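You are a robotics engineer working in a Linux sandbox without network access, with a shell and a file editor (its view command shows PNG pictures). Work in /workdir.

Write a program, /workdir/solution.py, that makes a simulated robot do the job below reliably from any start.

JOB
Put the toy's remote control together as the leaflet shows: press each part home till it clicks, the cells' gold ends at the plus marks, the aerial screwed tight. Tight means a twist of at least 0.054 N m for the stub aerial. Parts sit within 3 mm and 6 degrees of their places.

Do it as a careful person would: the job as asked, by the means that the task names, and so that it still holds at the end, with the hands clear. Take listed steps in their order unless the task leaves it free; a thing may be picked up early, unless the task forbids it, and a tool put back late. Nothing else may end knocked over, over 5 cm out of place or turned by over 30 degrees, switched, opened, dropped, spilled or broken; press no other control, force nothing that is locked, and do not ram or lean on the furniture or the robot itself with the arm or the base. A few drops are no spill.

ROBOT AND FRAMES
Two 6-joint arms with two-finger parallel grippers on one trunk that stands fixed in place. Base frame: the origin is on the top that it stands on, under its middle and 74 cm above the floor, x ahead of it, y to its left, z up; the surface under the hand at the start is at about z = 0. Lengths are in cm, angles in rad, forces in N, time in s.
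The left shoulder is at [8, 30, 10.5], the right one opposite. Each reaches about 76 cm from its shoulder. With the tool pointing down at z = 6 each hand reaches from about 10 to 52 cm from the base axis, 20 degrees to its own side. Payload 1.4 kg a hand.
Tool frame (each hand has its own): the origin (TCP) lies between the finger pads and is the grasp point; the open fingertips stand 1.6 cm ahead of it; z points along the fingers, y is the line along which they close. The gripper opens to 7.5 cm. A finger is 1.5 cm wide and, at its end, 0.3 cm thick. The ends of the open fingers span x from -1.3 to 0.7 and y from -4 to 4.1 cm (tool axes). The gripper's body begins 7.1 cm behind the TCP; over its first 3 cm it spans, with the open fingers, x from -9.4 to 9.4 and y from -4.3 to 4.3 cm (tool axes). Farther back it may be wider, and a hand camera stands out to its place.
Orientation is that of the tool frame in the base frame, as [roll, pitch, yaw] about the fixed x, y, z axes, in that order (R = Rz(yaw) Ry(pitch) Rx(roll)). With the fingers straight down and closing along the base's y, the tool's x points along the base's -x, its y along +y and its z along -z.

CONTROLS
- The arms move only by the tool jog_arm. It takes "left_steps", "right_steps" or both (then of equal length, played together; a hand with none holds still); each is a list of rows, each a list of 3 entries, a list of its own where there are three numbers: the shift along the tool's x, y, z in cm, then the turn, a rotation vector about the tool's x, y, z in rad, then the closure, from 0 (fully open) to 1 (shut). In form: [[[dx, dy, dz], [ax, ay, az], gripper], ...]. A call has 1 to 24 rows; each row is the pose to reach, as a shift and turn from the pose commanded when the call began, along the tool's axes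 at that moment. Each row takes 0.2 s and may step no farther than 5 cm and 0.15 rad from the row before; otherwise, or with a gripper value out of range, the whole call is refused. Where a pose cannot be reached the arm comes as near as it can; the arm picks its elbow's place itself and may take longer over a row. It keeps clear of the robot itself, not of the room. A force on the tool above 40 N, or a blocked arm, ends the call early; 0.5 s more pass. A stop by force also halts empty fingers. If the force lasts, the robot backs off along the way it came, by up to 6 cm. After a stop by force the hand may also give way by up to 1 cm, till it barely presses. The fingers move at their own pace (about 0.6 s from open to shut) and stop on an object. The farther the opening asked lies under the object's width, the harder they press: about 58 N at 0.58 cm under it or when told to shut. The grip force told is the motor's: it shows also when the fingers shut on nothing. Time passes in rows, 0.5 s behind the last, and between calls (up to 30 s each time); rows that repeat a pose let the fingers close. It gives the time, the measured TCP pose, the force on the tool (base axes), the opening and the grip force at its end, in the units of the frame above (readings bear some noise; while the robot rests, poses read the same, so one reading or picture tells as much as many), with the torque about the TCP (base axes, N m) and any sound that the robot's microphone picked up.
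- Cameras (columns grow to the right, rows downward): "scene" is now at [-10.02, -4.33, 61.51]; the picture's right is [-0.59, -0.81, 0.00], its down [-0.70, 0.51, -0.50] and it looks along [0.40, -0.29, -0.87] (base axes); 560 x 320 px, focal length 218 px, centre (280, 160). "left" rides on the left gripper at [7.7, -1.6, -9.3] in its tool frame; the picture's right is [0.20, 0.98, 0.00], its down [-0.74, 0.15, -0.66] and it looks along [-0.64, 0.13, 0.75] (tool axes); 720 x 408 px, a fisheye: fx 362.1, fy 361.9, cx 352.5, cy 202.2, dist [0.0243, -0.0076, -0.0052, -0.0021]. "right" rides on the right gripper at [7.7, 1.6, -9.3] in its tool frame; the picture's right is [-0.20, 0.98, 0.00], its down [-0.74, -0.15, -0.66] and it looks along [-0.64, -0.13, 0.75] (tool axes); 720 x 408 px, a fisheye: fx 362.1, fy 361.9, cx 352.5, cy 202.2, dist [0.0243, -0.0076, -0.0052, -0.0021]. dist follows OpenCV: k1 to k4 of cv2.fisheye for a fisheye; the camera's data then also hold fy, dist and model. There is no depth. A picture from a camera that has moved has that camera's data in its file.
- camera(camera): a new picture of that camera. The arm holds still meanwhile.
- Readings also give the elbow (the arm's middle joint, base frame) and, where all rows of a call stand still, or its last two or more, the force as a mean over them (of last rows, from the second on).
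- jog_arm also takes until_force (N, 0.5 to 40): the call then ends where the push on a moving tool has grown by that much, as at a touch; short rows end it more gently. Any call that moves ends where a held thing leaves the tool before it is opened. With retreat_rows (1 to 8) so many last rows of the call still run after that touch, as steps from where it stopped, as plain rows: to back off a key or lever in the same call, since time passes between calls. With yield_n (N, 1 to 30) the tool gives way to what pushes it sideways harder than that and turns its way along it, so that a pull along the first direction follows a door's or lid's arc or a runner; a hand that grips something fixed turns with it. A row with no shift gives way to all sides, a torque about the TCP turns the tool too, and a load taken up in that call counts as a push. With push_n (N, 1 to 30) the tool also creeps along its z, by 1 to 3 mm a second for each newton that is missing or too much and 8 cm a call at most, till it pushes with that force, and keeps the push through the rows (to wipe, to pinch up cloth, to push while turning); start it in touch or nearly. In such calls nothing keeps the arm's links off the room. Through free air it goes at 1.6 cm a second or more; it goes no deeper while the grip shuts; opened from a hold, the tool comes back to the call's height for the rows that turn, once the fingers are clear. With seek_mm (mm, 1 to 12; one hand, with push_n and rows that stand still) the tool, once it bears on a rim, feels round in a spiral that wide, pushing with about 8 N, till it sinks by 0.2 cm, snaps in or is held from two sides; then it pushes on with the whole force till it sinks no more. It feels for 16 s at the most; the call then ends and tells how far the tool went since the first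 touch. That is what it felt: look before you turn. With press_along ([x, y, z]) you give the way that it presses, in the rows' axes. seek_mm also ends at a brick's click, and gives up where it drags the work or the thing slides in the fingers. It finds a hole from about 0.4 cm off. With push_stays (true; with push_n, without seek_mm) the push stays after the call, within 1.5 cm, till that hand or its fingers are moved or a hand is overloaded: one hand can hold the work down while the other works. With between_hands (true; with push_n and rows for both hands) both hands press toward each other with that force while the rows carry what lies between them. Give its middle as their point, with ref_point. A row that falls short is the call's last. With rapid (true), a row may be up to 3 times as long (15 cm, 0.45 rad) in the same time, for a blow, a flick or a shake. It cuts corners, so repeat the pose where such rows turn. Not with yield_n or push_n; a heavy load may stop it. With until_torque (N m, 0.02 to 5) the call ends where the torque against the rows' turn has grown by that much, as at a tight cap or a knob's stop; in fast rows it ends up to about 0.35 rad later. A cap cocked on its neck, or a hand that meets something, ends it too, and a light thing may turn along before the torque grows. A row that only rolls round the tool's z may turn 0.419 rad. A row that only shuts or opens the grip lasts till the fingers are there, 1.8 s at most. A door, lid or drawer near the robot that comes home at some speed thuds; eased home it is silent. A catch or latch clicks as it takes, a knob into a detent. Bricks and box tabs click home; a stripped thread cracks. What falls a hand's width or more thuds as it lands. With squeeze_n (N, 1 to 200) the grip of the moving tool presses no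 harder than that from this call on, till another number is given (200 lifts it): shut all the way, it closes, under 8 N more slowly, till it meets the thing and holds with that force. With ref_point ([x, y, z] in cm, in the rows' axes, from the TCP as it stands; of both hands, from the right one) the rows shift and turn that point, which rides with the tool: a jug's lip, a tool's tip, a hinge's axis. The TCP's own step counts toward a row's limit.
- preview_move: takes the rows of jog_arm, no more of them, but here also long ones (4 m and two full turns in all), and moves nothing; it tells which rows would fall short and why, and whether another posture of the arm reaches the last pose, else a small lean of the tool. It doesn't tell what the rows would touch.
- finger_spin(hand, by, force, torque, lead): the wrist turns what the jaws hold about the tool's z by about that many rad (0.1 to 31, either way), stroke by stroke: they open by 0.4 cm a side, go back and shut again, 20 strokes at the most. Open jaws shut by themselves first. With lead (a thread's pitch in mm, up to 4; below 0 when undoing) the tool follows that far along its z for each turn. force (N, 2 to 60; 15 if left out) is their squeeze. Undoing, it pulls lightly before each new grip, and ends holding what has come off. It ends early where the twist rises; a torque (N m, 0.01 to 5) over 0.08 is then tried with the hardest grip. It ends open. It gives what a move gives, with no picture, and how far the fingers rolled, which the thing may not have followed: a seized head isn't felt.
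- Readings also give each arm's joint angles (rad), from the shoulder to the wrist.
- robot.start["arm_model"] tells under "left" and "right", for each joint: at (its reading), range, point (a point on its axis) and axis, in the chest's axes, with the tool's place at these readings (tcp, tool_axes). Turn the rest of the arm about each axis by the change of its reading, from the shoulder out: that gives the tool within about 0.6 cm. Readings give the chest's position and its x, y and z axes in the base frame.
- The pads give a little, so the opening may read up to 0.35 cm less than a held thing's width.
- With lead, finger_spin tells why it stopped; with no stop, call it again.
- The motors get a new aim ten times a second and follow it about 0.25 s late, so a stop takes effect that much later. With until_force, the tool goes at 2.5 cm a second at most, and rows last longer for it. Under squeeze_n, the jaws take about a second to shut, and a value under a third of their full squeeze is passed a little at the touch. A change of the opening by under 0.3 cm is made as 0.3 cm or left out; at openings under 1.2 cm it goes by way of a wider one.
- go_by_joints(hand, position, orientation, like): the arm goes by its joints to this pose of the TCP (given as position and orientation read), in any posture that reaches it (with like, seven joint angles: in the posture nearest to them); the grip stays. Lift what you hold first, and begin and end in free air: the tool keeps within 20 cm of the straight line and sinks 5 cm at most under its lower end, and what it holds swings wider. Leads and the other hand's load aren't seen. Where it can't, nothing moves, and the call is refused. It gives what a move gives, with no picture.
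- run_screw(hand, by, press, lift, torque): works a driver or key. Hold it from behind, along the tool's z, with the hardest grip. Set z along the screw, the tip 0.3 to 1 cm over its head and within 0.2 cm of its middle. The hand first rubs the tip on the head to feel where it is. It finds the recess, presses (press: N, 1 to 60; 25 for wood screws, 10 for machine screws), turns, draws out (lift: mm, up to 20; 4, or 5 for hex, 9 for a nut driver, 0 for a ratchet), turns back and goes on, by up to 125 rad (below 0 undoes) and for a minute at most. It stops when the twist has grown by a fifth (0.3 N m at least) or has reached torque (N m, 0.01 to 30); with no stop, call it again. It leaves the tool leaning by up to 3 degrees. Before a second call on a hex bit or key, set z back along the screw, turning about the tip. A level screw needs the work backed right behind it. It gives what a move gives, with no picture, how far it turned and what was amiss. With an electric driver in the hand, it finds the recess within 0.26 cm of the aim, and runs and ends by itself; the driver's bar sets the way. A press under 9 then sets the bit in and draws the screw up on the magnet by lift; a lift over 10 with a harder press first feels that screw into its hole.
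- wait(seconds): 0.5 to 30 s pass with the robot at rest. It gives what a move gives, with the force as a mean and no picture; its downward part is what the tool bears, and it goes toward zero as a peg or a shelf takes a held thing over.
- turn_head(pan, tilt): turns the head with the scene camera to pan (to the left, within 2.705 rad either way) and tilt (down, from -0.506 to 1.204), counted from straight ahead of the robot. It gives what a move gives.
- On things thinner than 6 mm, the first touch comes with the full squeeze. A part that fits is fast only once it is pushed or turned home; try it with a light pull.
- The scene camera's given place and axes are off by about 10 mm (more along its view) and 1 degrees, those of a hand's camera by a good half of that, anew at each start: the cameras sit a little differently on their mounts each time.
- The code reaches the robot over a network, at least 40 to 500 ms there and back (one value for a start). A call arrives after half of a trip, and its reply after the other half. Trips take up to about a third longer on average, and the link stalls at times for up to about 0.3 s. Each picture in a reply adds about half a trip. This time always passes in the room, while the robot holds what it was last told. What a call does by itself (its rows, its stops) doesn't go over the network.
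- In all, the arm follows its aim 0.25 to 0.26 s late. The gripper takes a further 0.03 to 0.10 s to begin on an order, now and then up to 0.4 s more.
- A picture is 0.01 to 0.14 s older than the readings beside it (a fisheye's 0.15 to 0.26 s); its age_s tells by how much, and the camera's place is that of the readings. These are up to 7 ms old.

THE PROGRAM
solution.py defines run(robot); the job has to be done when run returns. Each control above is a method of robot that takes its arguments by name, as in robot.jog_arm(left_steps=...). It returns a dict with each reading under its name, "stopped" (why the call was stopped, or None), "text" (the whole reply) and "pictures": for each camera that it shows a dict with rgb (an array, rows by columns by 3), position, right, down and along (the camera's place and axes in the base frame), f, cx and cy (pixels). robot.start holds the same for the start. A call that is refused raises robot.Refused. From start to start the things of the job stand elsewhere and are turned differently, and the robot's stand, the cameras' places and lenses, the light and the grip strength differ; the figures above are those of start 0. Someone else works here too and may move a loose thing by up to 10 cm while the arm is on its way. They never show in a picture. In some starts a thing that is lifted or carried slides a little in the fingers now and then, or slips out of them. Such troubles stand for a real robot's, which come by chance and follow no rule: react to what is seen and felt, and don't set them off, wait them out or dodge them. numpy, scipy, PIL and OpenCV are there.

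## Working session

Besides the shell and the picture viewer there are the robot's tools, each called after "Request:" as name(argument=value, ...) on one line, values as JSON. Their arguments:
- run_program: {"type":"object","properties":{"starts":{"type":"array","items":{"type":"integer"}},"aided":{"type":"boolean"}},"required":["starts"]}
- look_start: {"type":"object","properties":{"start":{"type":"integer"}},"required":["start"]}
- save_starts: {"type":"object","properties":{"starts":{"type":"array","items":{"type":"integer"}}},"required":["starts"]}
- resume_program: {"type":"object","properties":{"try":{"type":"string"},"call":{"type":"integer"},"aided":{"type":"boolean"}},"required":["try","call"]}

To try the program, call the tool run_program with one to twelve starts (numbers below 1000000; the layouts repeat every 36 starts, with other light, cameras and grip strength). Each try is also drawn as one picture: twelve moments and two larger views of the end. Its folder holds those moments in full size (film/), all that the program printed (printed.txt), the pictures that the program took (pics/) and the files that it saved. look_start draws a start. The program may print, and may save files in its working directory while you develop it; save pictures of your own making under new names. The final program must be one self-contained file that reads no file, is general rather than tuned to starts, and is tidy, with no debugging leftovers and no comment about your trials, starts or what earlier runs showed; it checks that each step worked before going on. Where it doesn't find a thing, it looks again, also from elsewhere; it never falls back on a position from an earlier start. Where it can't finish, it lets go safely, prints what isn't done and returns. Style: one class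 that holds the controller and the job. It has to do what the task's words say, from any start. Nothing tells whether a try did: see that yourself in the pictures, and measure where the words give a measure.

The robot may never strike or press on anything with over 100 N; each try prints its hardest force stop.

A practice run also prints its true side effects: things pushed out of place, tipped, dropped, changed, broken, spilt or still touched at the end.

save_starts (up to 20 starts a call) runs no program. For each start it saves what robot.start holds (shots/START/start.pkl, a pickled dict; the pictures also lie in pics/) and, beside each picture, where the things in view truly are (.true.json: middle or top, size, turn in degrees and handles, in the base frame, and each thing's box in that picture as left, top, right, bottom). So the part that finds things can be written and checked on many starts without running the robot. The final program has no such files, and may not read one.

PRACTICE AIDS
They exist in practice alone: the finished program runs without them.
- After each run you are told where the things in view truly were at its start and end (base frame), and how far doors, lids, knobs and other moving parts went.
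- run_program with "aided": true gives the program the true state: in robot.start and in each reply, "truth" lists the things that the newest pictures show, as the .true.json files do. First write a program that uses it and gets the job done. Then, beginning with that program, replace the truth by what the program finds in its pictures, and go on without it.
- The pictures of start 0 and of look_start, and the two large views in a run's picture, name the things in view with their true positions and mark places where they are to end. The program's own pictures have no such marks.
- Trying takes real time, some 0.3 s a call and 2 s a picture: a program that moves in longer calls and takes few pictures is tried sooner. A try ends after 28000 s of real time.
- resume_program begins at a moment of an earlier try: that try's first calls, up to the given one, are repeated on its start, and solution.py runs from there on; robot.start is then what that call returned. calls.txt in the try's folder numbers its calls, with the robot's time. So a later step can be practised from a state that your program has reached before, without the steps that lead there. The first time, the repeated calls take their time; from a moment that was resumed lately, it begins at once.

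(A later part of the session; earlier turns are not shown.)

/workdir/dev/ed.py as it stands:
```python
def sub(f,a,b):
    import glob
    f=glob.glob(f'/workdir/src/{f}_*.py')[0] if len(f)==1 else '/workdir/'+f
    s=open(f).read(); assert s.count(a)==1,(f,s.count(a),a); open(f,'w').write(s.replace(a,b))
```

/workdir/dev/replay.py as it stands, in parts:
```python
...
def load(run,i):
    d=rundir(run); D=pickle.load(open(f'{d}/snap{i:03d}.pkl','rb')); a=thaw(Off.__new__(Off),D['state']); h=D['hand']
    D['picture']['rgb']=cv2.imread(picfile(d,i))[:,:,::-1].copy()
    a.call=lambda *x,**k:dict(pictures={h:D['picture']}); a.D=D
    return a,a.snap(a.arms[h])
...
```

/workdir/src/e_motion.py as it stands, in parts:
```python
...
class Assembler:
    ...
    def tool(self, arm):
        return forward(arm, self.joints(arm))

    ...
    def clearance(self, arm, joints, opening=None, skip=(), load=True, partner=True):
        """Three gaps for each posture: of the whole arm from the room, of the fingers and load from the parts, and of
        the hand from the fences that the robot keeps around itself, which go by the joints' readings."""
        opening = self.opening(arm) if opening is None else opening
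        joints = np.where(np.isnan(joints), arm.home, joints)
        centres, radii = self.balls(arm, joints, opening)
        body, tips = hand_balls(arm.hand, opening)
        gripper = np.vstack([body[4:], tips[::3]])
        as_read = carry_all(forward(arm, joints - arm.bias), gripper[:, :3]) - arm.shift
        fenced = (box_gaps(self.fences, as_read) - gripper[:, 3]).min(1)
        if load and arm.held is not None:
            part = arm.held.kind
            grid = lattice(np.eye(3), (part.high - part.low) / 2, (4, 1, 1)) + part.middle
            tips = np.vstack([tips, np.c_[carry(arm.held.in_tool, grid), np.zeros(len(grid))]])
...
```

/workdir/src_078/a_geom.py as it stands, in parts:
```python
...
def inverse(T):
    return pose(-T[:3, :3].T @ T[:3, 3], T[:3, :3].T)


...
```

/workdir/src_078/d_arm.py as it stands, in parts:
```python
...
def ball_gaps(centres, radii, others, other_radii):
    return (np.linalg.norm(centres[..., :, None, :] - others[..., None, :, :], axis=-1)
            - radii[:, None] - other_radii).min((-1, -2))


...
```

Request:
run_program(starts=[216,217,218,219,220,221,222,223,224,225,226,227], aided=true)

```text
start 216: the program ran to its end; ended at 1351 s after 849 calls; force stops 0; side effects: none; picture: runs/081_start216/film.png
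truly, at the start (base frame, cm): remote control case middle [22.7, -13.3, 1.7], turned -19.0 degrees; horn button middle [35.5, -25.3, 0.9], turned -48.0 degrees; battery cell middle [19.0, 7.9, 0.7], turned 19.0 degrees; battery cell middle [29.1, 6.5, 1.3], turned -52.0 degrees; circuit board middle [35.7, 6.9, 2.0], turned -113.0 degrees; lever switch middle [18.0, -26.5, 1.0], turned 47.0 degrees; lever switch middle [29.7, -33.3, 1.0], turned -152.0 degrees; radio module middle [27.1, -43.7, 0.5], turned -19.0 degrees; face cover middle [15.3, -56.9, 0.7], turned 169.0 degrees; lever knob middle [15.5, -44.7, 0.6], turned -28.0 degrees; lever knob middle [23.8, -23.9, 0.6], turned 22.0 degrees; stub aerial middle [27.4, 3.1, 4.2], turned -113.0 degrees; battery cover middle [42.3, -12.7, 0.6], turned 93.0 degrees; parts rest middle [32.4, 7.3, 0.8], turned -113.0 degrees; remote control leaflet middle [61.1, -8.8, 13.3], turned -91.0 degrees; core pin holder middle [31.0, 61.5, 1.0], turned -90.0 degrees
truly, at the end (base frame, cm): remote control case middle [17.7, -3.9, 1.7], turned -37.0 degrees; horn button middle [18.4, -2.9, 2.2], turned 120.0 degrees; battery cell middle [18.8, -7.1, 1.4], turned -37.0 degrees; battery cell middle [14.3, -3.7, 1.4], turned -36.0 degrees; lever switch middle [21.7, -5.5, 2.7], turned -37.0 degrees; lever switch middle [15.1, -0.5, 2.7], turned -37.0 degrees; face cover middle [18.4, -2.9, 1.9], turned -37.0 degrees; lever knob middle [15.1, -0.5, 3.9], turned -62.0 degrees; lever knob middle [21.7, -5.4, 3.9], turned 1.0 degrees; stub aerial middle [23.9, -7.0, 6.3], turned -12.0 degrees; battery cover middle [16.6, -5.4, 1.8], turned 143.0 degrees; parts rest middle [32.3, 7.2, 0.8], turned -113.0 degrees; core pin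 holder middle [31.0, 61.5, 1.0], turned -90.0 degrees; remote control leaflet middle [61.1, -8.8, 13.3], turned -91.0 degrees

start 217: the program ran to its end; ended at 3109 s after 1554 calls; force stops 0; side effects: none; picture: runs/081_start217/film.png
truly, at the start (base frame, cm): remote control case middle [54.5, -39.1, 1.7], turned 35.0 degrees; horn button middle [32.9, -36.6, 0.9], turned 144.0 degrees; battery cell middle [5.2, -10.7, 0.7], turned 104.0 degrees; battery cell middle [11.3, -2.9, 0.7], turned 18.0 degrees; circuit board middle [15.7, 13.4, 2.0], turned -45.0 degrees; lever switch middle [30.4, -12.9, 1.0], turned -163.0 degrees; lever switch middle [40.7, -14.4, 1.0], turned -44.0 degrees; radio module middle [38.2, -20.1, 0.5], turned -32.0 degrees; face cover middle [22.4, -19.6, 0.7], turned 112.0 degrees; lever knob middle [31.7, 8.8, 0.6], turned 44.0 degrees; lever knob middle [48.1, -17.2, 0.6], turned -165.0 degrees; stub aerial middle [16.1, 4.2, 4.2], turned -45.0 degrees; battery cover middle [45.6, -6.2, 0.6], turned -50.0 degrees; parts rest middle [14.1, 10.5, 0.8], turned -45.0 degrees; remote control leaflet middle [52.0, 9.7, 13.3], turned -41.0 degrees
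truly, at the end (base frame, cm): remote control case middle [11.9, -8.0, 1.7], turned 120.0 degrees; horn button middle [10.9, -8.5, 2.2], turned -162.0 degrees; lever switch middle [8.8, -5.0, 2.7], turned 120.0 degrees; lever switch middle [13.0, -12.1, 2.7], turned 120.0 degrees; face cover middle [10.9, -8.6, 1.9], turned 120.0 degrees; lever knob middle [8.8, -5.0, 3.9], turned -104.0 degrees; lever knob middle [13.0, -12.1, 3.9], turned -78.0 degrees; stub aerial middle [7.4, -2.7, 6.3], turned -169.0 degrees; battery cover middle [13.5, -7.0, 1.8], turned 120.0 degrees; parts rest middle [14.0, 10.6, 0.8], turned -45.0 degrees

start 218: the program ran to its end; ended at 3976 s after 1667 calls; force stops 0; side effects: none; picture: runs/081_start218/film.png
truly, at the start (base frame, cm): remote control case middle [16.5, 0.7, 1.7], turned -170.0 degrees; horn button middle [32.3, -6.1, 0.9], turned 38.0 degrees; battery cell middle [17.1, 27.1, 1.1], turned 45.0 degrees; battery cell middle [34.4, 26.7, 0.7], turned -111.0 degrees; circuit board middle [27.7, 25.0, 2.0], turned -90.0 degrees; lever switch middle [21.4, -34.9, 1.0], turned 69.0 degrees; lever switch middle [19.6, -23.1, 1.0], turned 117.0 degrees; radio module middle [20.9, -13.3, 0.5], turned 64.0 degrees; face cover middle [45.1, -27.2, 0.7], turned 27.0 degrees; lever knob middle [37.0, 7.5, 0.6], turned -101.0 degrees; lever knob middle [25.6, -33.1, 0.6], turned 22.0 degrees; stub aerial middle [21.5, 18.2, 4.2], turned -90.0 degrees; battery cover middle [7.4, 14.6, 0.6], turned 32.0 degrees; parts rest middle [24.5, 24.0, 0.8], turned -90.0 degrees; remote control leaflet middle [53.5, 11.1, 13.3], turned -93.0 degrees
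truly, at the end (base frame, cm): remote control case middle [20.1, 0.0, 1.7], turned 90.0 degrees; horn button middle [18.9, 0.0, 2.2], turned -92.0 degrees; battery cell middle [17.1, 27.1, 1.1], turned 45.0 degrees; battery cell middle [34.4, 26.7, 0.7], turned -111.0 degrees; circuit board middle [18.9, 0.0, 1.7], turned 90.0 degrees; lever switch middle [18.9, -4.1, 2.7], turned 89.0 degrees; lever switch middle [19.0, 4.1, 2.7], turned 89.0 degrees; radio module middle [18.9, -1.9, 1.8], turned 90.0 degrees; face cover middle [18.9, -0.1, 3.0], turned 89.0 degrees; lever knob middle [37.0, 7.5, 0.6], turned -101.0 degrees; lever knob middle [25.6, -33.1, 0.6], turned 22.0 degrees; stub aerial middle [21.5, 18.2, 4.2], turned -90.0 degrees; battery cover middle [7.4, 14.6, 0.6], turned 32.0 degrees; parts rest middle [24.5, 24.0, 0.8], turned -90.0 degrees; remote control leaflet middle [53.5, 11.1, 13.3], turned -93.0 degrees
ENOUGH

start 219: the program ran to its end; ended at 1575 s after 1035 calls; force stops 0; side effects: none; picture: runs/081_start219/film.png
truly, at the start (base frame, cm): remote control case middle [28.4, -9.0, 1.7], turned 103.0 degrees; horn button middle [35.4, -23.2, 0.9], turned 109.0 degrees; battery cell middle [33.7, 15.8, 0.7], turned 147.0 degrees; battery cell middle [45.8, 15.3, 0.7], turned 71.0 degrees; circuit board middle [23.7, 23.2, 2.0], turned -69.0 degrees; lever switch middle [29.7, -21.1, 1.0], turned -51.0 degrees; lever switch middle [21.8, 2.4, 1.0], turned -39.0 degrees; radio module middle [36.7, -27.6, 0.5], turned -155.0 degrees; face cover middle [25.3, -36.3, 0.7], turned 93.0 degrees; stub aerial middle [20.3, 14.6, 4.2], turned -69.0 degrees; battery cover middle [39.6, -8.9, 0.6], turned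 66.0 degrees; parts rest middle [21.1, 21.1, 0.8], turned -69.0 degrees; remote control leaflet middle [61.0, -0.7, 13.3], turned -89.0 degrees; core pin holder middle [31.0, 71.5, 1.0], turned -90.0 degrees
truly, at the end (base frame, cm): remote control case middle [20.1, -5.7, 1.7], turned -35.0 degrees; horn button middle [20.8, -4.8, 2.2], turned -156.0 degrees; battery cell middle [21.3, -8.9, 1.4], turned -36.0 degrees; battery cell middle [16.8, -5.7, 1.4], turned -35.0 degrees; lever switch middle [17.4, -2.4, 2.7], turned -34.0 degrees; lever switch middle [24.2, -7.1, 2.7], turned -34.0 degrees; face cover middle [20.8, -4.7, 1.9], turned -35.0 degrees; lever knob middle [24.2, -7.1, 3.9], turned -84.0 degrees; lever knob middle [17.4, -2.4, 3.9], turned -115.0 degrees; stub aerial middle [26.4, -8.6, 6.3], turned 1.0 degrees; battery cover middle [19.0, -7.3, 1.8], turned 145.0 degrees; parts rest middle [21.1, 21.1, 0.8], turned -69.0 degrees; remote control leaflet middle [61.0, -0.7, 13.3], turned -89.0 degrees

start 220: the program did not end by itself; ended at 473 s after 283 calls; force stops 0; side effects: rc lever1 is still touched; picture: runs/081_start220/film.png
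truly, at the start (base frame, cm): remote control case middle [32.7, -17.8, 1.7], turned 154.0 degrees; horn button middle [34.6, -51.2, 0.9], turned -162.0 degrees; battery cell middle [5.4, 10.8, 0.7], turned -175.0 degrees; battery cell middle [14.7, 9.2, 0.7], turned 174.0 degrees; circuit board middle [39.7, 7.4, 2.0], turned -79.0 degrees; lever switch middle [13.2, -44.1, 1.0], turned 174.0 degrees; radio module middle [37.8, -32.3, 0.5], turned 77.0 degrees; face cover middle [34.2, -41.8, 0.7], turned 160.0 degrees; lever knob middle [27.4, -27.2, 0.6], turned -77.0 degrees; stub aerial middle [34.9, -0.4, 4.2], turned -79.0 degrees; battery cover middle [15.6, -7.3, 0.6], turned 140.0 degrees; parts rest middle [36.7, 5.9, 0.8], turned -79.0 degrees; remote control leaflet middle [60.1, -9.4, 13.3], turned -94.0 degrees; core pin holder middle [31.0, 61.5, 1.0], turned -90.0 degrees
truly, at the end (base frame, cm): remote control case middle [20.3, 0.2, 1.7], turned -30.0 degrees; horn button middle [34.6, -51.2, 0.9], turned -162.0 degrees; battery cell middle [5.4, 10.8, 0.7], turned -175.0 degrees; battery cell middle [14.7, 9.2, 0.7], turned 174.0 degrees; circuit board middle [20.8, 1.2, 1.7], turned -30.0 degrees; lever switch middle [24.4, -0.9, 2.7], turned -120.0 degrees; lever switch middle [22.2, 9.1, 4.6], turned -119.0 degrees; radio module middle [37.8, -32.3, 0.5], turned 77.0 degrees; face cover middle [34.2, -41.8, 0.7], turned 160.0 degrees; lever knob middle [27.4, -27.2, 0.6], turned -77.0 degrees; lever knob middle [12.7, -17.9, 0.6], turned 82.0 degrees; stub aerial middle [34.9, -0.4, 4.2], turned -79.0 degrees; battery cover middle [15.6, -7.3, 0.6], turned 140.0 degrees; parts rest middle [36.7, 5.9, 0.8], turned -79.0 degrees; remote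 control leaflet middle [60.1, -9.4, 13.3], turned -94.0 degrees

start 221: the program did not end by itself; ended at 206 s after 98 calls; force stops 0; side effects: rc board is still touched; picture: runs/081_start221/film.png
truly, at the start (base frame, cm): remote control case middle [40.0, -24.9, 1.7], turned -17.0 degrees; horn button middle [20.5, -51.1, 0.9], turned -10.0 degrees; battery cell middle [9.4, 7.1, 0.7], turned 15.0 degrees; battery cell middle [17.9, 5.5, 0.7], turned 104.0 degrees; circuit board middle [40.3, 10.7, 2.0], turned -102.0 degrees; lever switch middle [22.2, -5.9, 1.0], turned 124.0 degrees; lever switch middle [12.2, -11.9, 1.0], turned 27.0 degrees; radio module middle [26.4, -1.4, 0.5], turned 11.0 degrees; face cover middle [22.5, -19.5, 0.7], turned -163.0 degrees; lever knob middle [32.8, -49.4, 0.6], turned -115.0 degrees; lever knob middle [46.0, -39.4, 0.6], turned -9.0 degrees; stub aerial middle [32.8, 5.4, 4.2], turned -102.0 degrees; battery cover middle [39.7, -8.0, 0.6], turned -75.0 degrees; remote control leaflet middle [60.9, -23.4, 13.3], turned -88.0 degrees; parts rest middle [37.0, 10.4, 0.8], turned -102.0 degrees; core pin holder middle [31.0, 61.5, 1.0], turned -90.0 degrees
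truly, at the end (base frame, cm): remote control case middle [16.2, 14.0, 1.7], turned 0.0 degrees; horn button middle [20.5, -51.1, 0.9], turned -10.0 degrees; battery cell middle [9.4, 7.1, 0.7], turned 15.0 degrees; battery cell middle [17.9, 5.5, 0.7], turned 104.0 degrees; circuit board middle [40.3, 10.7, 6.6], turned -102.0 degrees; lever switch middle [22.2, -5.9, 1.0], turned 124.0 degrees; lever switch middle [12.2, -11.9, 1.0], turned 27.0 degrees; radio module middle [26.4, -1.4, 0.5], turned 11.0 degrees; face cover middle [22.5, -19.5, 0.7], turned -163.0 degrees; lever knob middle [32.8, -49.4, 0.6], turned -115.0 degrees; lever knob middle [46.0, -39.4, 0.6], turned -9.0 degrees; stub aerial middle [32.8, 5.4, 4.2], turned -102.0 degrees; battery cover middle [39.7, -8.0, 0.6], turned -75.0 degrees; parts rest middle [37.0, 10.4, 0.8], turned -102.0 degrees; remote control leaflet middle [60.9, -23.4, 13.3], turned -88.0 degrees

start 222: the program ran to its end; ended at 1756 s after 983 calls; force stops 0; side effects: none; picture: runs/081_start222/film.png
truly, at the start (base frame, cm): remote control case middle [34.8, -11.3, 1.7], turned 161.0 degrees; horn button middle [41.9, -30.6, 0.9], turned 179.0 degrees; battery cell middle [10.8, 10.3, 0.7], turned 93.0 degrees; battery cell middle [23.6, 23.3, 0.7], turned -90.0 degrees; circuit board middle [34.7, 8.0, 2.0], turned -91.0 degrees; lever switch middle [34.2, -45.6, 1.0], turned 33.0 degrees; lever switch middle [46.1, -17.7, 1.0], turned 61.0 degrees; radio module middle [14.2, -9.5, 0.5], turned 159.0 degrees; face cover middle [31.7, -33.7, 0.7], turned 130.0 degrees; stub aerial middle [28.4, 1.3, 4.2], turned -91.0 degrees; battery cover middle [44.8, 6.4, 0.6], turned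 -96.0 degrees; remote control leaflet middle [60.3, -14.0, 13.3], turned -90.0 degrees; parts rest middle [31.5, 7.0, 0.8], turned -91.0 degrees; core pin holder middle [31.0, 61.5, 1.0], turned -90.0 degrees
truly, at the end (base frame, cm): remote control case middle [18.4, 2.0, 1.7], turned -95.0 degrees; horn button middle [19.5, 1.9, 2.2], turned 2.0 degrees; lever switch middle [19.9, 5.9, 2.7], turned -95.0 degrees; lever switch middle [19.2, -2.2, 2.7], turned -94.0 degrees; face cover middle [19.6, 1.9, 1.9], turned -95.0 degrees; lever knob middle [19.9, 5.9, 3.9], turned -37.0 degrees; lever knob middle [19.2, -2.2, 3.9], turned -55.0 degrees; stub aerial middle [19.0, -4.9, 6.3], turned 179.0 degrees; battery cover middle [16.5, 2.1, 1.8], turned -95.0 degrees; parts rest middle [31.5, 7.0, 0.8], turned -91.0 degrees

start 223: the program ran to its end; ended at 1436 s after 997 calls; force stops 0; side effects: none; picture: runs/081_start223/film.png
truly, at the start (base frame, cm): remote control case middle [11.5, -11.5, 1.7], turned -102.0 degrees; battery cell middle [17.3, 6.2, 0.7], turned 130.0 degrees; battery cell middle [10.1, 17.1, 0.7], turned 84.0 degrees; circuit board middle [39.4, 20.6, 2.0], turned -101.0 degrees; lever switch middle [33.4, 0.9, 1.0], turned 47.0 degrees; lever switch middle [34.4, -15.3, 1.0], turned 138.0 degrees; radio module middle [25.6, -33.5, 0.5], turned -117.0 degrees; face cover middle [42.9, -26.8, 0.7], turned 110.0 degrees; stub aerial middle [32.0, 15.2, 4.2], turned -101.0 degrees; battery cover middle [39.8, -1.7, 0.6], turned -105.0 degrees; parts rest middle [36.0, 20.3, 0.8], turned -101.0 degrees; remote control leaflet middle [61.9, -0.4, 13.3], turned -89.0 degrees; core pin holder middle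 [31.0, 71.5, 1.0], turned -90.0 degrees
truly, at the end (base frame, cm): remote control case middle [21.3, -14.2, 1.7], turned 137.0 degrees; horn button middle [20.5, -15.0, 2.2], turned -37.0 degrees; battery cell middle [24.6, -14.7, 1.4], turned 137.0 degrees; lever switch middle [23.5, -17.8, 2.7], turned -133.0 degrees; lever switch middle [17.5, -12.3, 2.7], turned 48.0 degrees; face cover middle [20.5, -15.1, 1.9], turned 137.0 degrees; lever knob middle [17.5, -12.2, 3.9], turned 168.0 degrees; lever knob middle [23.5, -17.8, 3.9], turned 58.0 degrees; stub aerial middle [15.5, -10.5, 6.3], turned -72.0 degrees; battery cover middle [22.6, -12.8, 1.8], turned 137.0 degrees; parts rest middle [36.0, 20.3, 0.8], turned -101.0 degrees; remote control leaflet middle [61.9, -0.4, 13.3], turned -89.0 degrees

start 224: the program ran to its end; ended at 1742 s after 1015 calls; force stops 0; side effects: none; picture: runs/081_start224/film.png
truly, at the start (base frame, cm): remote control case middle [32.0, 0.1, 1.7], turned -40.0 degrees; horn button middle [23.8, 16.9, 0.9], turned -116.0 degrees; battery cell middle [13.5, 24.4, 0.7], turned -153.0 degrees; battery cell middle [25.0, 32.7, 1.3], turned 4.0 degrees; circuit board middle [32.9, 31.6, 2.0], turned -89.0 degrees; lever switch middle [26.4, 11.2, 1.0], turned -22.0 degrees; lever switch middle [25.7, -13.7, 1.0], turned -167.0 degrees; radio module middle [23.3, -20.4, 0.5], turned -75.0 degrees; face cover middle [13.8, -10.3, 0.7], turned 160.0 degrees; lever knob middle [38.9, -10.5, 0.6], turned -136.0 degrees; lever knob middle [35.0, -9.6, 0.6], turned -168.0 degrees; stub aerial middle [26.9, 24.7, 4.2], turned -89.0 degrees; battery cover middle [43.9, 20.1, 0.6], turned 96.0 degrees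; parts rest middle [29.8, 30.5, 0.8], turned -89.0 degrees; remote control leaflet middle [60.2, 3.4, 13.3], turned -91.0 degrees
truly, at the end (base frame, cm): remote control case middle [31.7, 5.0, 1.7], turned -38.0 degrees; horn button middle [32.4, 5.9, 2.2], turned -149.0 degrees; battery cell middle [32.7, 1.8, 1.4], turned -39.0 degrees; battery cell middle [28.3, 5.3, 1.4], turned -38.0 degrees; lever switch middle [35.7, 3.4, 2.7], turned -38.0 degrees; lever switch middle [29.2, 8.5, 2.7], turned -38.0 degrees; face cover middle [32.5, 6.0, 1.9], turned -38.0 degrees; lever knob middle [29.2, 8.5, 3.9], turned -116.0 degrees; lever knob middle [35.6, 3.4, 3.9], turned 17.0 degrees; stub aerial middle [37.8, 1.8, 6.3], turned -68.0 degrees; battery cover middle [30.5, 3.5, 1.8], turned -38.0 degrees; parts rest middle [29.8, 30.6, 0.8], turned -89.0 degrees; remote control leaflet middle [60.2, 3.4, 13.3], turned -91.0 degrees

start 225: the program ran to its end; ended at 1737 s after 1017 calls; force stops 0; side effects: none; picture: runs/081_start225/film.png
truly, at the start (base frame, cm): remote control case middle [31.5, 22.4, 1.7], turned -5.0 degrees; horn button middle [28.7, -7.6, 0.9], turned -26.0 degrees; battery cell middle [8.9, 48.8, 0.7], turned 153.0 degrees; battery cell middle [22.6, 35.1, 0.7], turned 139.0 degrees; circuit board middle [37.6, 41.4, 2.0], turned -82.0 degrees; lever switch middle [14.7, 7.6, 1.0], turned 41.0 degrees; lever switch middle [23.9, -16.0, 1.0], turned -122.0 degrees; radio module middle [41.9, 3.6, 0.5], turned -110.0 degrees; face cover middle [29.3, -27.1, 0.7], turned 110.0 degrees; stub aerial middle [32.4, 33.8, 4.2], turned -82.0 degrees; battery cover middle [31.7, 10.1, 0.6], turned -20.0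 degrees; parts rest middle [34.6, 40.0, 0.8], turned -82.0 degrees; remote control leaflet middle [56.9, 21.8, 13.3], turned -88.0 degrees
truly, at the end (base frame, cm): remote control case middle [23.3, 0.5, 1.7], turned 171.0 degrees; horn button middle [23.0, -0.6, 2.2], turned -45.0 degrees; lever switch middle [19.0, 0.0, 2.7], turned 172.0 degrees; lever switch middle [27.1, -1.2, 2.7], turned 172.0 degrees; face cover middle [23.1, -0.6, 1.9], turned 171.0 degrees; lever knob middle [27.1, -1.2, 3.9], turned 159.0 degrees; lever knob middle [19.0, 0.0, 3.9], turned 50.0 degrees; stub aerial middle [16.3, 0.4, 6.3], turned 92.0 degrees; battery cover middle [23.5, 2.4, 1.8], turned -9.0 degrees; parts rest middle [34.5, 40.0, 0.8], turned -82.0 degrees; remote control leaflet middle [56.9, 21.8, 13.3], turned -88.0 degrees

start 226: the program ran to its end; ended at 1617 s after 1028 calls; force stops 1, the hardest at 40 N; side effects: none; picture: runs/081_start226/film.png
truly, at the start (base frame, cm): remote control case middle [17.1, 1.3, 1.7], turned -169.0 degrees; battery cell middle [37.2, 32.3, 1.3], turned -25.0 degrees; battery cell middle [16.3, 20.4, 0.7], turned 76.0 degrees; circuit board middle [43.2, 25.4, 2.0], turned -92.0 degrees; lever switch middle [29.7, -17.0, 1.0], turned 57.0 degrees; lever switch middle [28.9, 17.9, 1.0], turned 54.0 degrees; radio module middle [47.6, -9.4, 0.5], turned -47.0 degrees; face cover middle [33.6, -30.0, 0.7], turned -166.0 degrees; lever knob middle [36.5, -11.9, 0.6], turned -179.0 degrees; stub aerial middle [36.7, 18.9, 4.2], turned -92.0 degrees; battery cover middle [40.9, -1.1, 0.6], turned -88.0 degrees; parts rest middle [39.9, 24.5, 0.8], turned -92.0 degrees; remote control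 leaflet middle [61.2, 5.5, 13.3], turned -88.0 degrees
truly, at the end (base frame, cm): remote control case middle [21.2, 4.8, 1.7], turned -36.0 degrees; horn button middle [21.9, 5.7, 2.2], turned -3.0 degrees; lever switch middle [18.6, 8.1, 2.7], turned -35.0 degrees; lever switch middle [25.2, 3.3, 2.7], turned -126.0 degrees; face cover middle [21.9, 5.8, 1.9], turned -36.0 degrees; lever knob middle [25.2, 3.3, 3.9], turned 43.0 degrees; lever knob middle [18.6, 8.1, 3.9], turned 158.0 degrees; stub aerial middle [27.5, 1.8, 6.3], turned 59.0 degrees; battery cover middle [20.1, 3.2, 1.8], turned -36.0 degrees; parts rest middle [39.9, 24.6, 0.8], turned -92.0 degrees; remote control leaflet middle [61.2, 5.5, 13.3], turned -88.0 degrees

start 227: the program did not end by itself; ended at 395 s after 220 calls; force stops 0; side effects: rc lever1 is still touched; picture: runs/081_start227/film.png
truly, at the start (base frame, cm): remote control case middle [22.9, 5.6, 1.7], turned 3.0 degrees; battery cell middle [17.4, 19.7, 0.7], turned -22.0 degrees; battery cell middle [14.7, 24.4, 0.7], turned 160.0 degrees; circuit board middle [37.3, 21.3, 2.0], turned -125.0 degrees; lever switch middle [31.1, -3.8, 1.0], turned 107.0 degrees; lever switch middle [19.0, -15.3, 1.0], turned 163.0 degrees; radio module middle [17.8, -19.8, 0.5], turned 111.0 degrees; face cover middle [31.2, -32.1, 0.7], turned 16.0 degrees; lever knob middle [30.2, -15.8, 0.6], turned 153.0 degrees; lever knob middle [39.7, -38.9, 0.6], turned 100.0 degrees; stub aerial middle [28.3, 19.2, 4.2], turned -125.0 degrees; battery cover middle [45.0, -11.3, 0.6], turned -115.0 degrees; parts rest middle [34.1, 22.3, 0.8], turned -125.0 degrees; remote control leaflet middle [61.5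, -3.8, 13.3], turned -91.0 degrees; core pin holder middle [31.0, 71.5, 1.0], turned -90.0 degrees
truly, at the end (base frame, cm): remote control case middle [22.2, 0.0, 1.7], turned -120.0 degrees; horn button middle [12.8, -39.2, 0.9], turned 34.0 degrees; battery cell middle [17.4, 19.7, 0.7], turned -22.0 degrees; battery cell middle [14.7, 24.4, 0.7], turned 160.0 degrees; circuit board middle [23.2, -0.5, 1.7], turned -120.0 degrees; lever switch middle [21.1, -4.1, 2.7], turned -120.0 degrees; lever switch middle [19.3, -13.7, 5.1], turned 164.0 degrees; radio module middle [17.8, -19.8, 0.5], turned 111.0 degrees; face cover middle [31.2, -32.1, 0.7], turned 16.0 degrees; lever knob middle [30.2, -15.8, 0.6], turned 153.0 degrees; lever knob middle [39.7, -38.9, 0.6], turned 100.0 degrees; stub aerial middle [28.3, 19.3, 4.2], turned -125.0 degrees; battery cover middle [45.0, -11.3, 0.6], turned -115.0 degrees; parts rest middle [34.1, 22.3, 0.8], turned -125.0 degrees; remote control leaflet middle [61.5, -3.8, 13.3], turned -91.0 degrees
```

```bash
cd /workdir; for s in 220 221 227; do echo == $s; tail -3 runs/081_start$s/log.txt | cut -c1-200; tail -2 runs/081_start$s/calls.txt; cat runs/081_start$s/printed.txt | tail; done; dev/ov.sh 81; sed -n '/def route/,/def way/p' src/e_motion.py
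```

```text
== 220
 loc 278 l lying switch q0.88 s0.82 n237 [24.24, 7.78, 0.07, 0.69, 0.0, -119.31] e0.1 0.2s
   grip c282 1.93 52.8 [0.5, -0.2, -0.5]
   hold c282 [0.08, 0.01, 0.05] [0.1, -0.3, -0.3]
282 471.7 s jog_arm
283 473.1 s jog_arm
== 221
   floor c90 0.05187264423538673
   grip c96 1.68 57.8 [-0.6, -0.2, -0.6]
   hold c96 [0.01, 0.05, 0.12] [0.1, 0.1, -0.3]
97 204.4 s jog_arm
98 205.6 s jog_arm
== 227
 loc 214 l lying switch q0.81 s0.83 n154 [18.83, -15.33, 0.24, 0.74, -0.27, 163.88] e0.2 0.1s
   grip c218 1.91 57.3 [0.8, 0.0, -0.4]
   hold c218 [0.07, -0.15, -0.02] [0.1, -0.3, 0.2]
219 394.3 s jog_arm
220 395.3 s jog_arm
== 216: 0
   c335 10:face  the face cover has been moved x1
== 217: 0
   SLIP case [26.16, -2.4, 4.36, -0.27, -0.06, 30.13] since grip 12.4
   LANDED [([26.6, -2.8, 1.7], [0.0, 3.4], 31.0, 0)]
   c65 4:settle_case  the case has slipped out x1
   SLIP face cover [25.27, -16.04, 4.08, 0.03, -0.54, 179.39] since grip 1.9
   LANDED [([25.3, -15.9, 0.7], [0.0, 1.4], 177.0, 0)]
   c365 10:face  the face cover has slipped out x1
   c852 14:cell  the case is not where it was x1
   c941 14:cell  the cell does not sit home x2
   SLIP case [23.61, 9.6, 6.01, -5.85, -4.91, 177.48] since grip 6.4
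   LANDED [([23.0, 9.6, 2.7], [0.0, 5.3], -175.0, 8)]
   c1060 15:cell  the case has slipped out x1
   c1136 15:cell  the case is not where it was x3
   SLIP case [24.69, -4.43, 3.98, 0.98, 0.15, 29.81] since grip 1.8
   LANDED [([26.0, -4.7, 1.7], [0.0, 3.4], 34.0, 0)]
   c1347 15:cell  the case has slipped out x1
== 218: 1
   c387 10:face  the case is not where it was x2
   c459 10:face  the case is lost x2
   c989 10:face  the case is not where it was x1
   c1055 10:face  the case is lost x4
== 219: 0
   SLIP case [28.25, -9.0, 4.52, -0.39, 0.04, 103.88] since grip 1.7
   LANDED [([28.1, -9.2, 1.7], [0.0, 3.4], 105.0, 0)]
   c97 4:settle_case  the case has slipped out x1
== 220: 0
   SLIP case [32.6, -17.79, 4.5, 0.45, -0.67, 153.81] since grip 1.8
   LANDED [([32.7, -17.9, 1.7], [0.0, 3.4], 154.0, 0)]
   c99 4:settle_case  the case has slipped out x1
   SLIP lying switch [28.12, -33.59, 9.69, 15.91, -9.91, -132.27] since grip 10.0
   LANDED [([21.4, -35.3, 1.0], [0.0, 2.0], -14.0, 90)]
   c185 6:switch  the lying switch has slipped out x1
== 221: 0
== 222: 0
   SLIP lying switch [28.62, -7.56, 1.77, 0.49, -1.98, 29.65] since grip 7.2
   LANDED [([28.4, -7.9, 1.0], [0.0, 2.0], 31.0, 90), ([19.2, -2.1, 2.7], [1.4, 4.1], -88.0, 0)]
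   SLIP lying switch [31.65, -14.85, 5.98, -58.14, -0.7, 59.91] since grip 6.4
   LANDED [([32.3, -15.1, 0.7], [-0.7, 2.2], 60.0, 115)]
   c215 7:switch  the lying switch has slipped out x2
== 223: 0
   c154 6:switch  the switch has been moved x1
== 224: 0
   c299 10:face  a pose is out of reach x2
   c942 16:battery  the battery cover does not go onto its pins x1
== 225: 0
   SLIP case [30.82, 20.27, 4.56, -0.5, 0.14, -41.0] since grip 6.4
   LANDED [([31.2, 21.6, 1.7], [0.0, 3.4], -19.0, 0)]
   c86 4:settle_case  the case has slipped out x1
   SLIP board [41.23, 32.23, 15.41, 11.5, -8.04, -69.06] since grip 10.4
   LANDED [([41.6, 36.1, 1.1], [0.0, 2.2], -93.0, 13)]
   c139 5:board  the board has slipped out x1
== 226: 0
   SLIP board [42.91, 25.66, 5.36, -0.52, -0.39, -92.05] since grip 1.4
   LANDED [([42.8, 25.6, 2.0], [1.5, 2.6], -92.0, 0)]
   c91 5:board  the board has slipped out x1
   c159 6:switch  the switch has fallen over again x1
   c835 14:cell  the cell is not where it was x1
== 227: 0
    def route(self, arm, goal, margin):
        """A joint path to the goal that keeps clear, found among the arm's latest postures and random ones.

        For each bearing of the arm the postures with the most room are kept, since these lead through narrows.
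        """
        start = self.joints(arm)
        at_ends = self.clearance(arm, np.array([start, goal]))
        needs = [min(gaps.min() - 0.3, most) for gaps, most in zip(at_ends, margin)]

        def spare(postures):
            return np.min(np.transpose(self.clearance(arm, postures)) - needs, 1)

        def between(a, b):
            return np.linspace(a, b, int(np.max(abs(b - a) * (25, 25, 20, 12, 12, 8))) + 3)

        if spare(between(start, goal)).min() >= 0:
            return between(start, goal)
        shares = np.clip(self.random.uniform(-0.3, 1.3, (2500, 1)), 0, 1)
        scatter = self.random.normal(size=(2500, 6)) * self.random.uniform(0.1, 1, (2500, 1))
        nodes = start + shares * (goal - start) + scatter * (0.4, 0.5, 0.5, 0.4, 0.2, 0.6)
        nodes = np.vstack(arm.trail + [nodes[(leeway(arm, nodes) > 0.04) & (nodes[:, 2] > 0.7)]])
        gaps = spare(nodes)
        nodes, gaps, bearings = nodes[gaps >= 0], gaps[gaps >= 0], np.round(nodes[gaps >= 0, 0] / 0.15)
        ranks = ((bearings[:, None] == bearings) & (gaps[:, None] < gaps)).sum(1)
        nodes = np.vstack([start, goal, nodes[(ranks < 3) | (np.arange(len(nodes)) < 45)]])
        costs = np.linalg.norm((nodes[:, None] - nodes) * (1, 1, 1, 0.6, 0.6, 0.3), axis=2) + 0.1
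        checked = {}
        for _ in range(400):
            before = dijkstra(costs, indices=1, return_predecessors=True)[1]
            if before[0] < 0:
                break
            legs = [(0, before[0])]
            while legs[-1][1] != 1:
                legs.append((legs[-1][1], before[legs[-1][1]]))
            for a, b in legs:
                if (a, b) not in checked:
                    checked[a, b] = spare(between(nodes[a], nodes[b])).min() >= 0
                if not checked[a, b]:
                    costs[a, b] = costs[b, a] = 0
                    break
            else:
                return np.vstack([between(nodes[a], nodes[b]) for a, b in legs])
        return None

    def way(self, arm, goal):
```

```bash
cd /workdir && export OMP_NUM_THREADS=1 && cat > dev/t6.py <<'E'
exec(open('/workdir/dev/replay.py').read())
import resource,time
rss=lambda:resource.getrusage(0).ru_maxrss//1024
a,shot=load('81:227',214); arm=shot.arm; c=[t for t in a.things if t.name=='lying switch' and t.place is not None][0]; print(rss())
c.in_tool=inverse(a.tool(arm))@c.pose; arm.held=c; c.holder=arm.hand
for n in (400,2200):
    t=time.time(); a.clearance(arm,a.joints(arm)+np.random.randn(n,6)*.1); print(n,rss(),time.time()-t)
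E
python dev/t6.py; python - <<'E'
exec(open('dev/ed.py').read())
sub('e','''        opening = self.opening(arm) if opening is None else opening
        joints = np.where(np.isnan(joints), arm.home, joints)
''','''        if len(joints) > 200:
            return np.hstack([self.clearance(arm, half, opening, skip, load, partner)
                              for half in np.array_split(joints, 2)])
        opening = self.opening(arm) if opening is None else opening
        joints = np.where(np.isnan(joints), arm.home, joints)
''')
sub('a' if False else 'd','''    return (np.linalg.norm(centres[..., :, None, :] - others[..., None, :, :], axis=-1)
            - radii[:, None] - other_radii).min((-1, -2))
''','''    squares = (centres ** 2).sum(-1)[..., None] + (others ** 2).sum(-1)[..., None, :]
    squares = squares - 2 * centres @ np.swapaxes(others, -1, -2)
    return (np.sqrt(np.maximum(squares, 0)) - radii[:, None] - other_radii).min((-1, -2))
''')
E
python dev/t6.py; awk '/STEP 10/,/STEP 11/' runs/081_start218/log.txt | grep -v "^      at\| held " | cut -c1-170 | head -50
```

```text
127
400 338 0.4115772247314453
2200 1341 2.2039835453033447
128
400 168 0.1837928295135498
2200 168 0.9713666439056396
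STEP 10 face cover CHECKPOINT 362
 loc 364 r face cover q0.81 s0.73 n464 [45.02, -27.47, -0.14, 0.07, 0.41, 26.65] e0.3 0.2s
   plan c364 ('face cover', 'right', (6.002937517911106), (6.0), None)
 loc 367 r face cover q0.81 s0.69 n408 [44.9, -27.43, -0.07, 0.32, 0.82, 27.33] e0.3 0.2s
 loc 370 r face cover q0.77 s0.71 n449 [44.94, -27.45, -0.04, 0.41, 0.47, 26.85] e0.3 0.2s
   touch c372 -27.34 -25.27 -0.2 -179.88 -0.43 117.62 F 0.2 0.6 3.9 o 5.44
   floor c372 -0.12582331395382917
   grip c378 3.74 51.2 [-0.5, -0.4, 0.0]
   hold c378 [-0.09, -0.01, -0.06] [-0.0, 0.2, -0.1]
 loc 381 r case q0.78 s0.51 n446 [19.98, 0.04, 0.15, 0.37, -0.57, 89.71] e0.1 0.1s
   miss c381 [0.07, 0.23, 0.47] [-0.2, 0.1, -0.3]
 loc 383 r case q0.82 s0.30 n158 [20.08, -0.01, 0.14, 0.13, -0.16, 89.52] e0.0 0.4s
   miss c383 [0.23, -0.01, 0.11] [-0.2, -1.5, 0.5]
 loc 385 r case q0.65 s0.32 n268 [20.02, -0.02, 0.22, 0.4, -0.23, 89.5] e0.1 0.4s
   miss c385 [0.11, -0.05, -0.18] [-0.4, -0.2, 0.6]
 loc 387 r case None 0.4s
   TROUBLE c387 the case is not where it was
   pull c390 ((0.26), [(0.33), (0.56)])
   sticks True [([-0.0, 1.1, 5.9], [4.9, 6.8], -1, 2)]
 loc 396 l case None 0.4s
 loc 398 l case q0.73 s0.40 n222 [19.92, -0.12, -0.03, -0.43, 0.76, 89.39] e0.2 0.5s
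 loc 402 r case q0.83 s0.50 n268 [19.98, 0.01, 0.21, 0.29, -0.67, 89.76] e0.1 0.2s
 loc 405 r case q0.92 s0.57 n196 [19.97, 0.05, 0.14, -0.08, 0.04, 89.36] e0.1 0.2s
   tips c405 [0.1, 0.04, -1.09] [-0.5, -1.0, -0.8]
   touch c406 -1.55 1.23 3.66 179.55 1.13 -179.23 F 0.1 0.7 2.4 o 1.33
   press c407 -1.56 1.29 3.57 179.43 1.13 -179.23 F 0.1 0.3 10.2 o 1.33
   press c408 -1.55 1.31 3.5 179.43 1.24 -179.23 F -0.2 -0.5 13.7 o 1.33
   press c409 -1.55 1.31 3.44 179.37 1.24 -179.23 F 0.4 0.0 20.1 o 1.33
   press c410 -1.55 1.33 3.4 179.37 1.24 -179.23 F -0.3 -1.3 23.1 o 1.33
   press c411 -1.66 1.38 3.25 179.26 0.9 -179.23 F -0.1 -0.3 26.8 o 1.33
   press c412 -1.76 1.49 2.95 178.76 0.65 -179.23 F 0.6 0.2 31.3 o 1.33
   press c413 -1.58 1.29 3.62 179.54 1.36 -179.35 F -0.1 -1.1 3.5 o 1.33
DONE face cover calls 53 cpu 12 t 706 [([-0.1, 1.2, 3.1], [1.2, 4.9], -1, 8)]
   ALSO [([-0.1, 1.2, 3.1], [1.2, 4.9], -1, 8)] [] [([0.0, 3.4], 0)]
   AGAIN 4 5 c415
 loc 418 r case q0.55 s0.38 n585 [19.83, -0.1, 0.3, 0.7, -0.34, 89.9] e0.3 1.6s
 loc 421 r case None 1.5s
   TROUBLE c421 the case is not where it was
 loc 425 l case None 1.5s
 loc 427 l case None 1.4s
 loc 431 r case None 1.5s
 loc 434 l case None 1.5s
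 loc 436 l case None 1.5s
 loc 439 r battery cover q0.85 s0.81 n161 [7.2, 15.16, -0.11, 0.19, -0.44, 31.19] e0.6 0.1s
 loc 441 l rest q0.97 s0.86 n165 [24.42, 24.08, -0.06, 0.27, -0.29, 89.82] e0.1 0.1s
 loc 443 r rest q0.96 s0.75 n227 [24.53, 23.88, 0.04, 0.24, -0.48, 89.95] e0.1 0.2s
 loc 447 l case q0.89 s0.52 n318 [20.14, 0.15, 0.01, 1.12, -0.14, 89.54] e0.2 1.1s
 loc 449 l case None 1.6s
 loc 451 l case None 1.5s
 loc 454 r case None 1.6s
```

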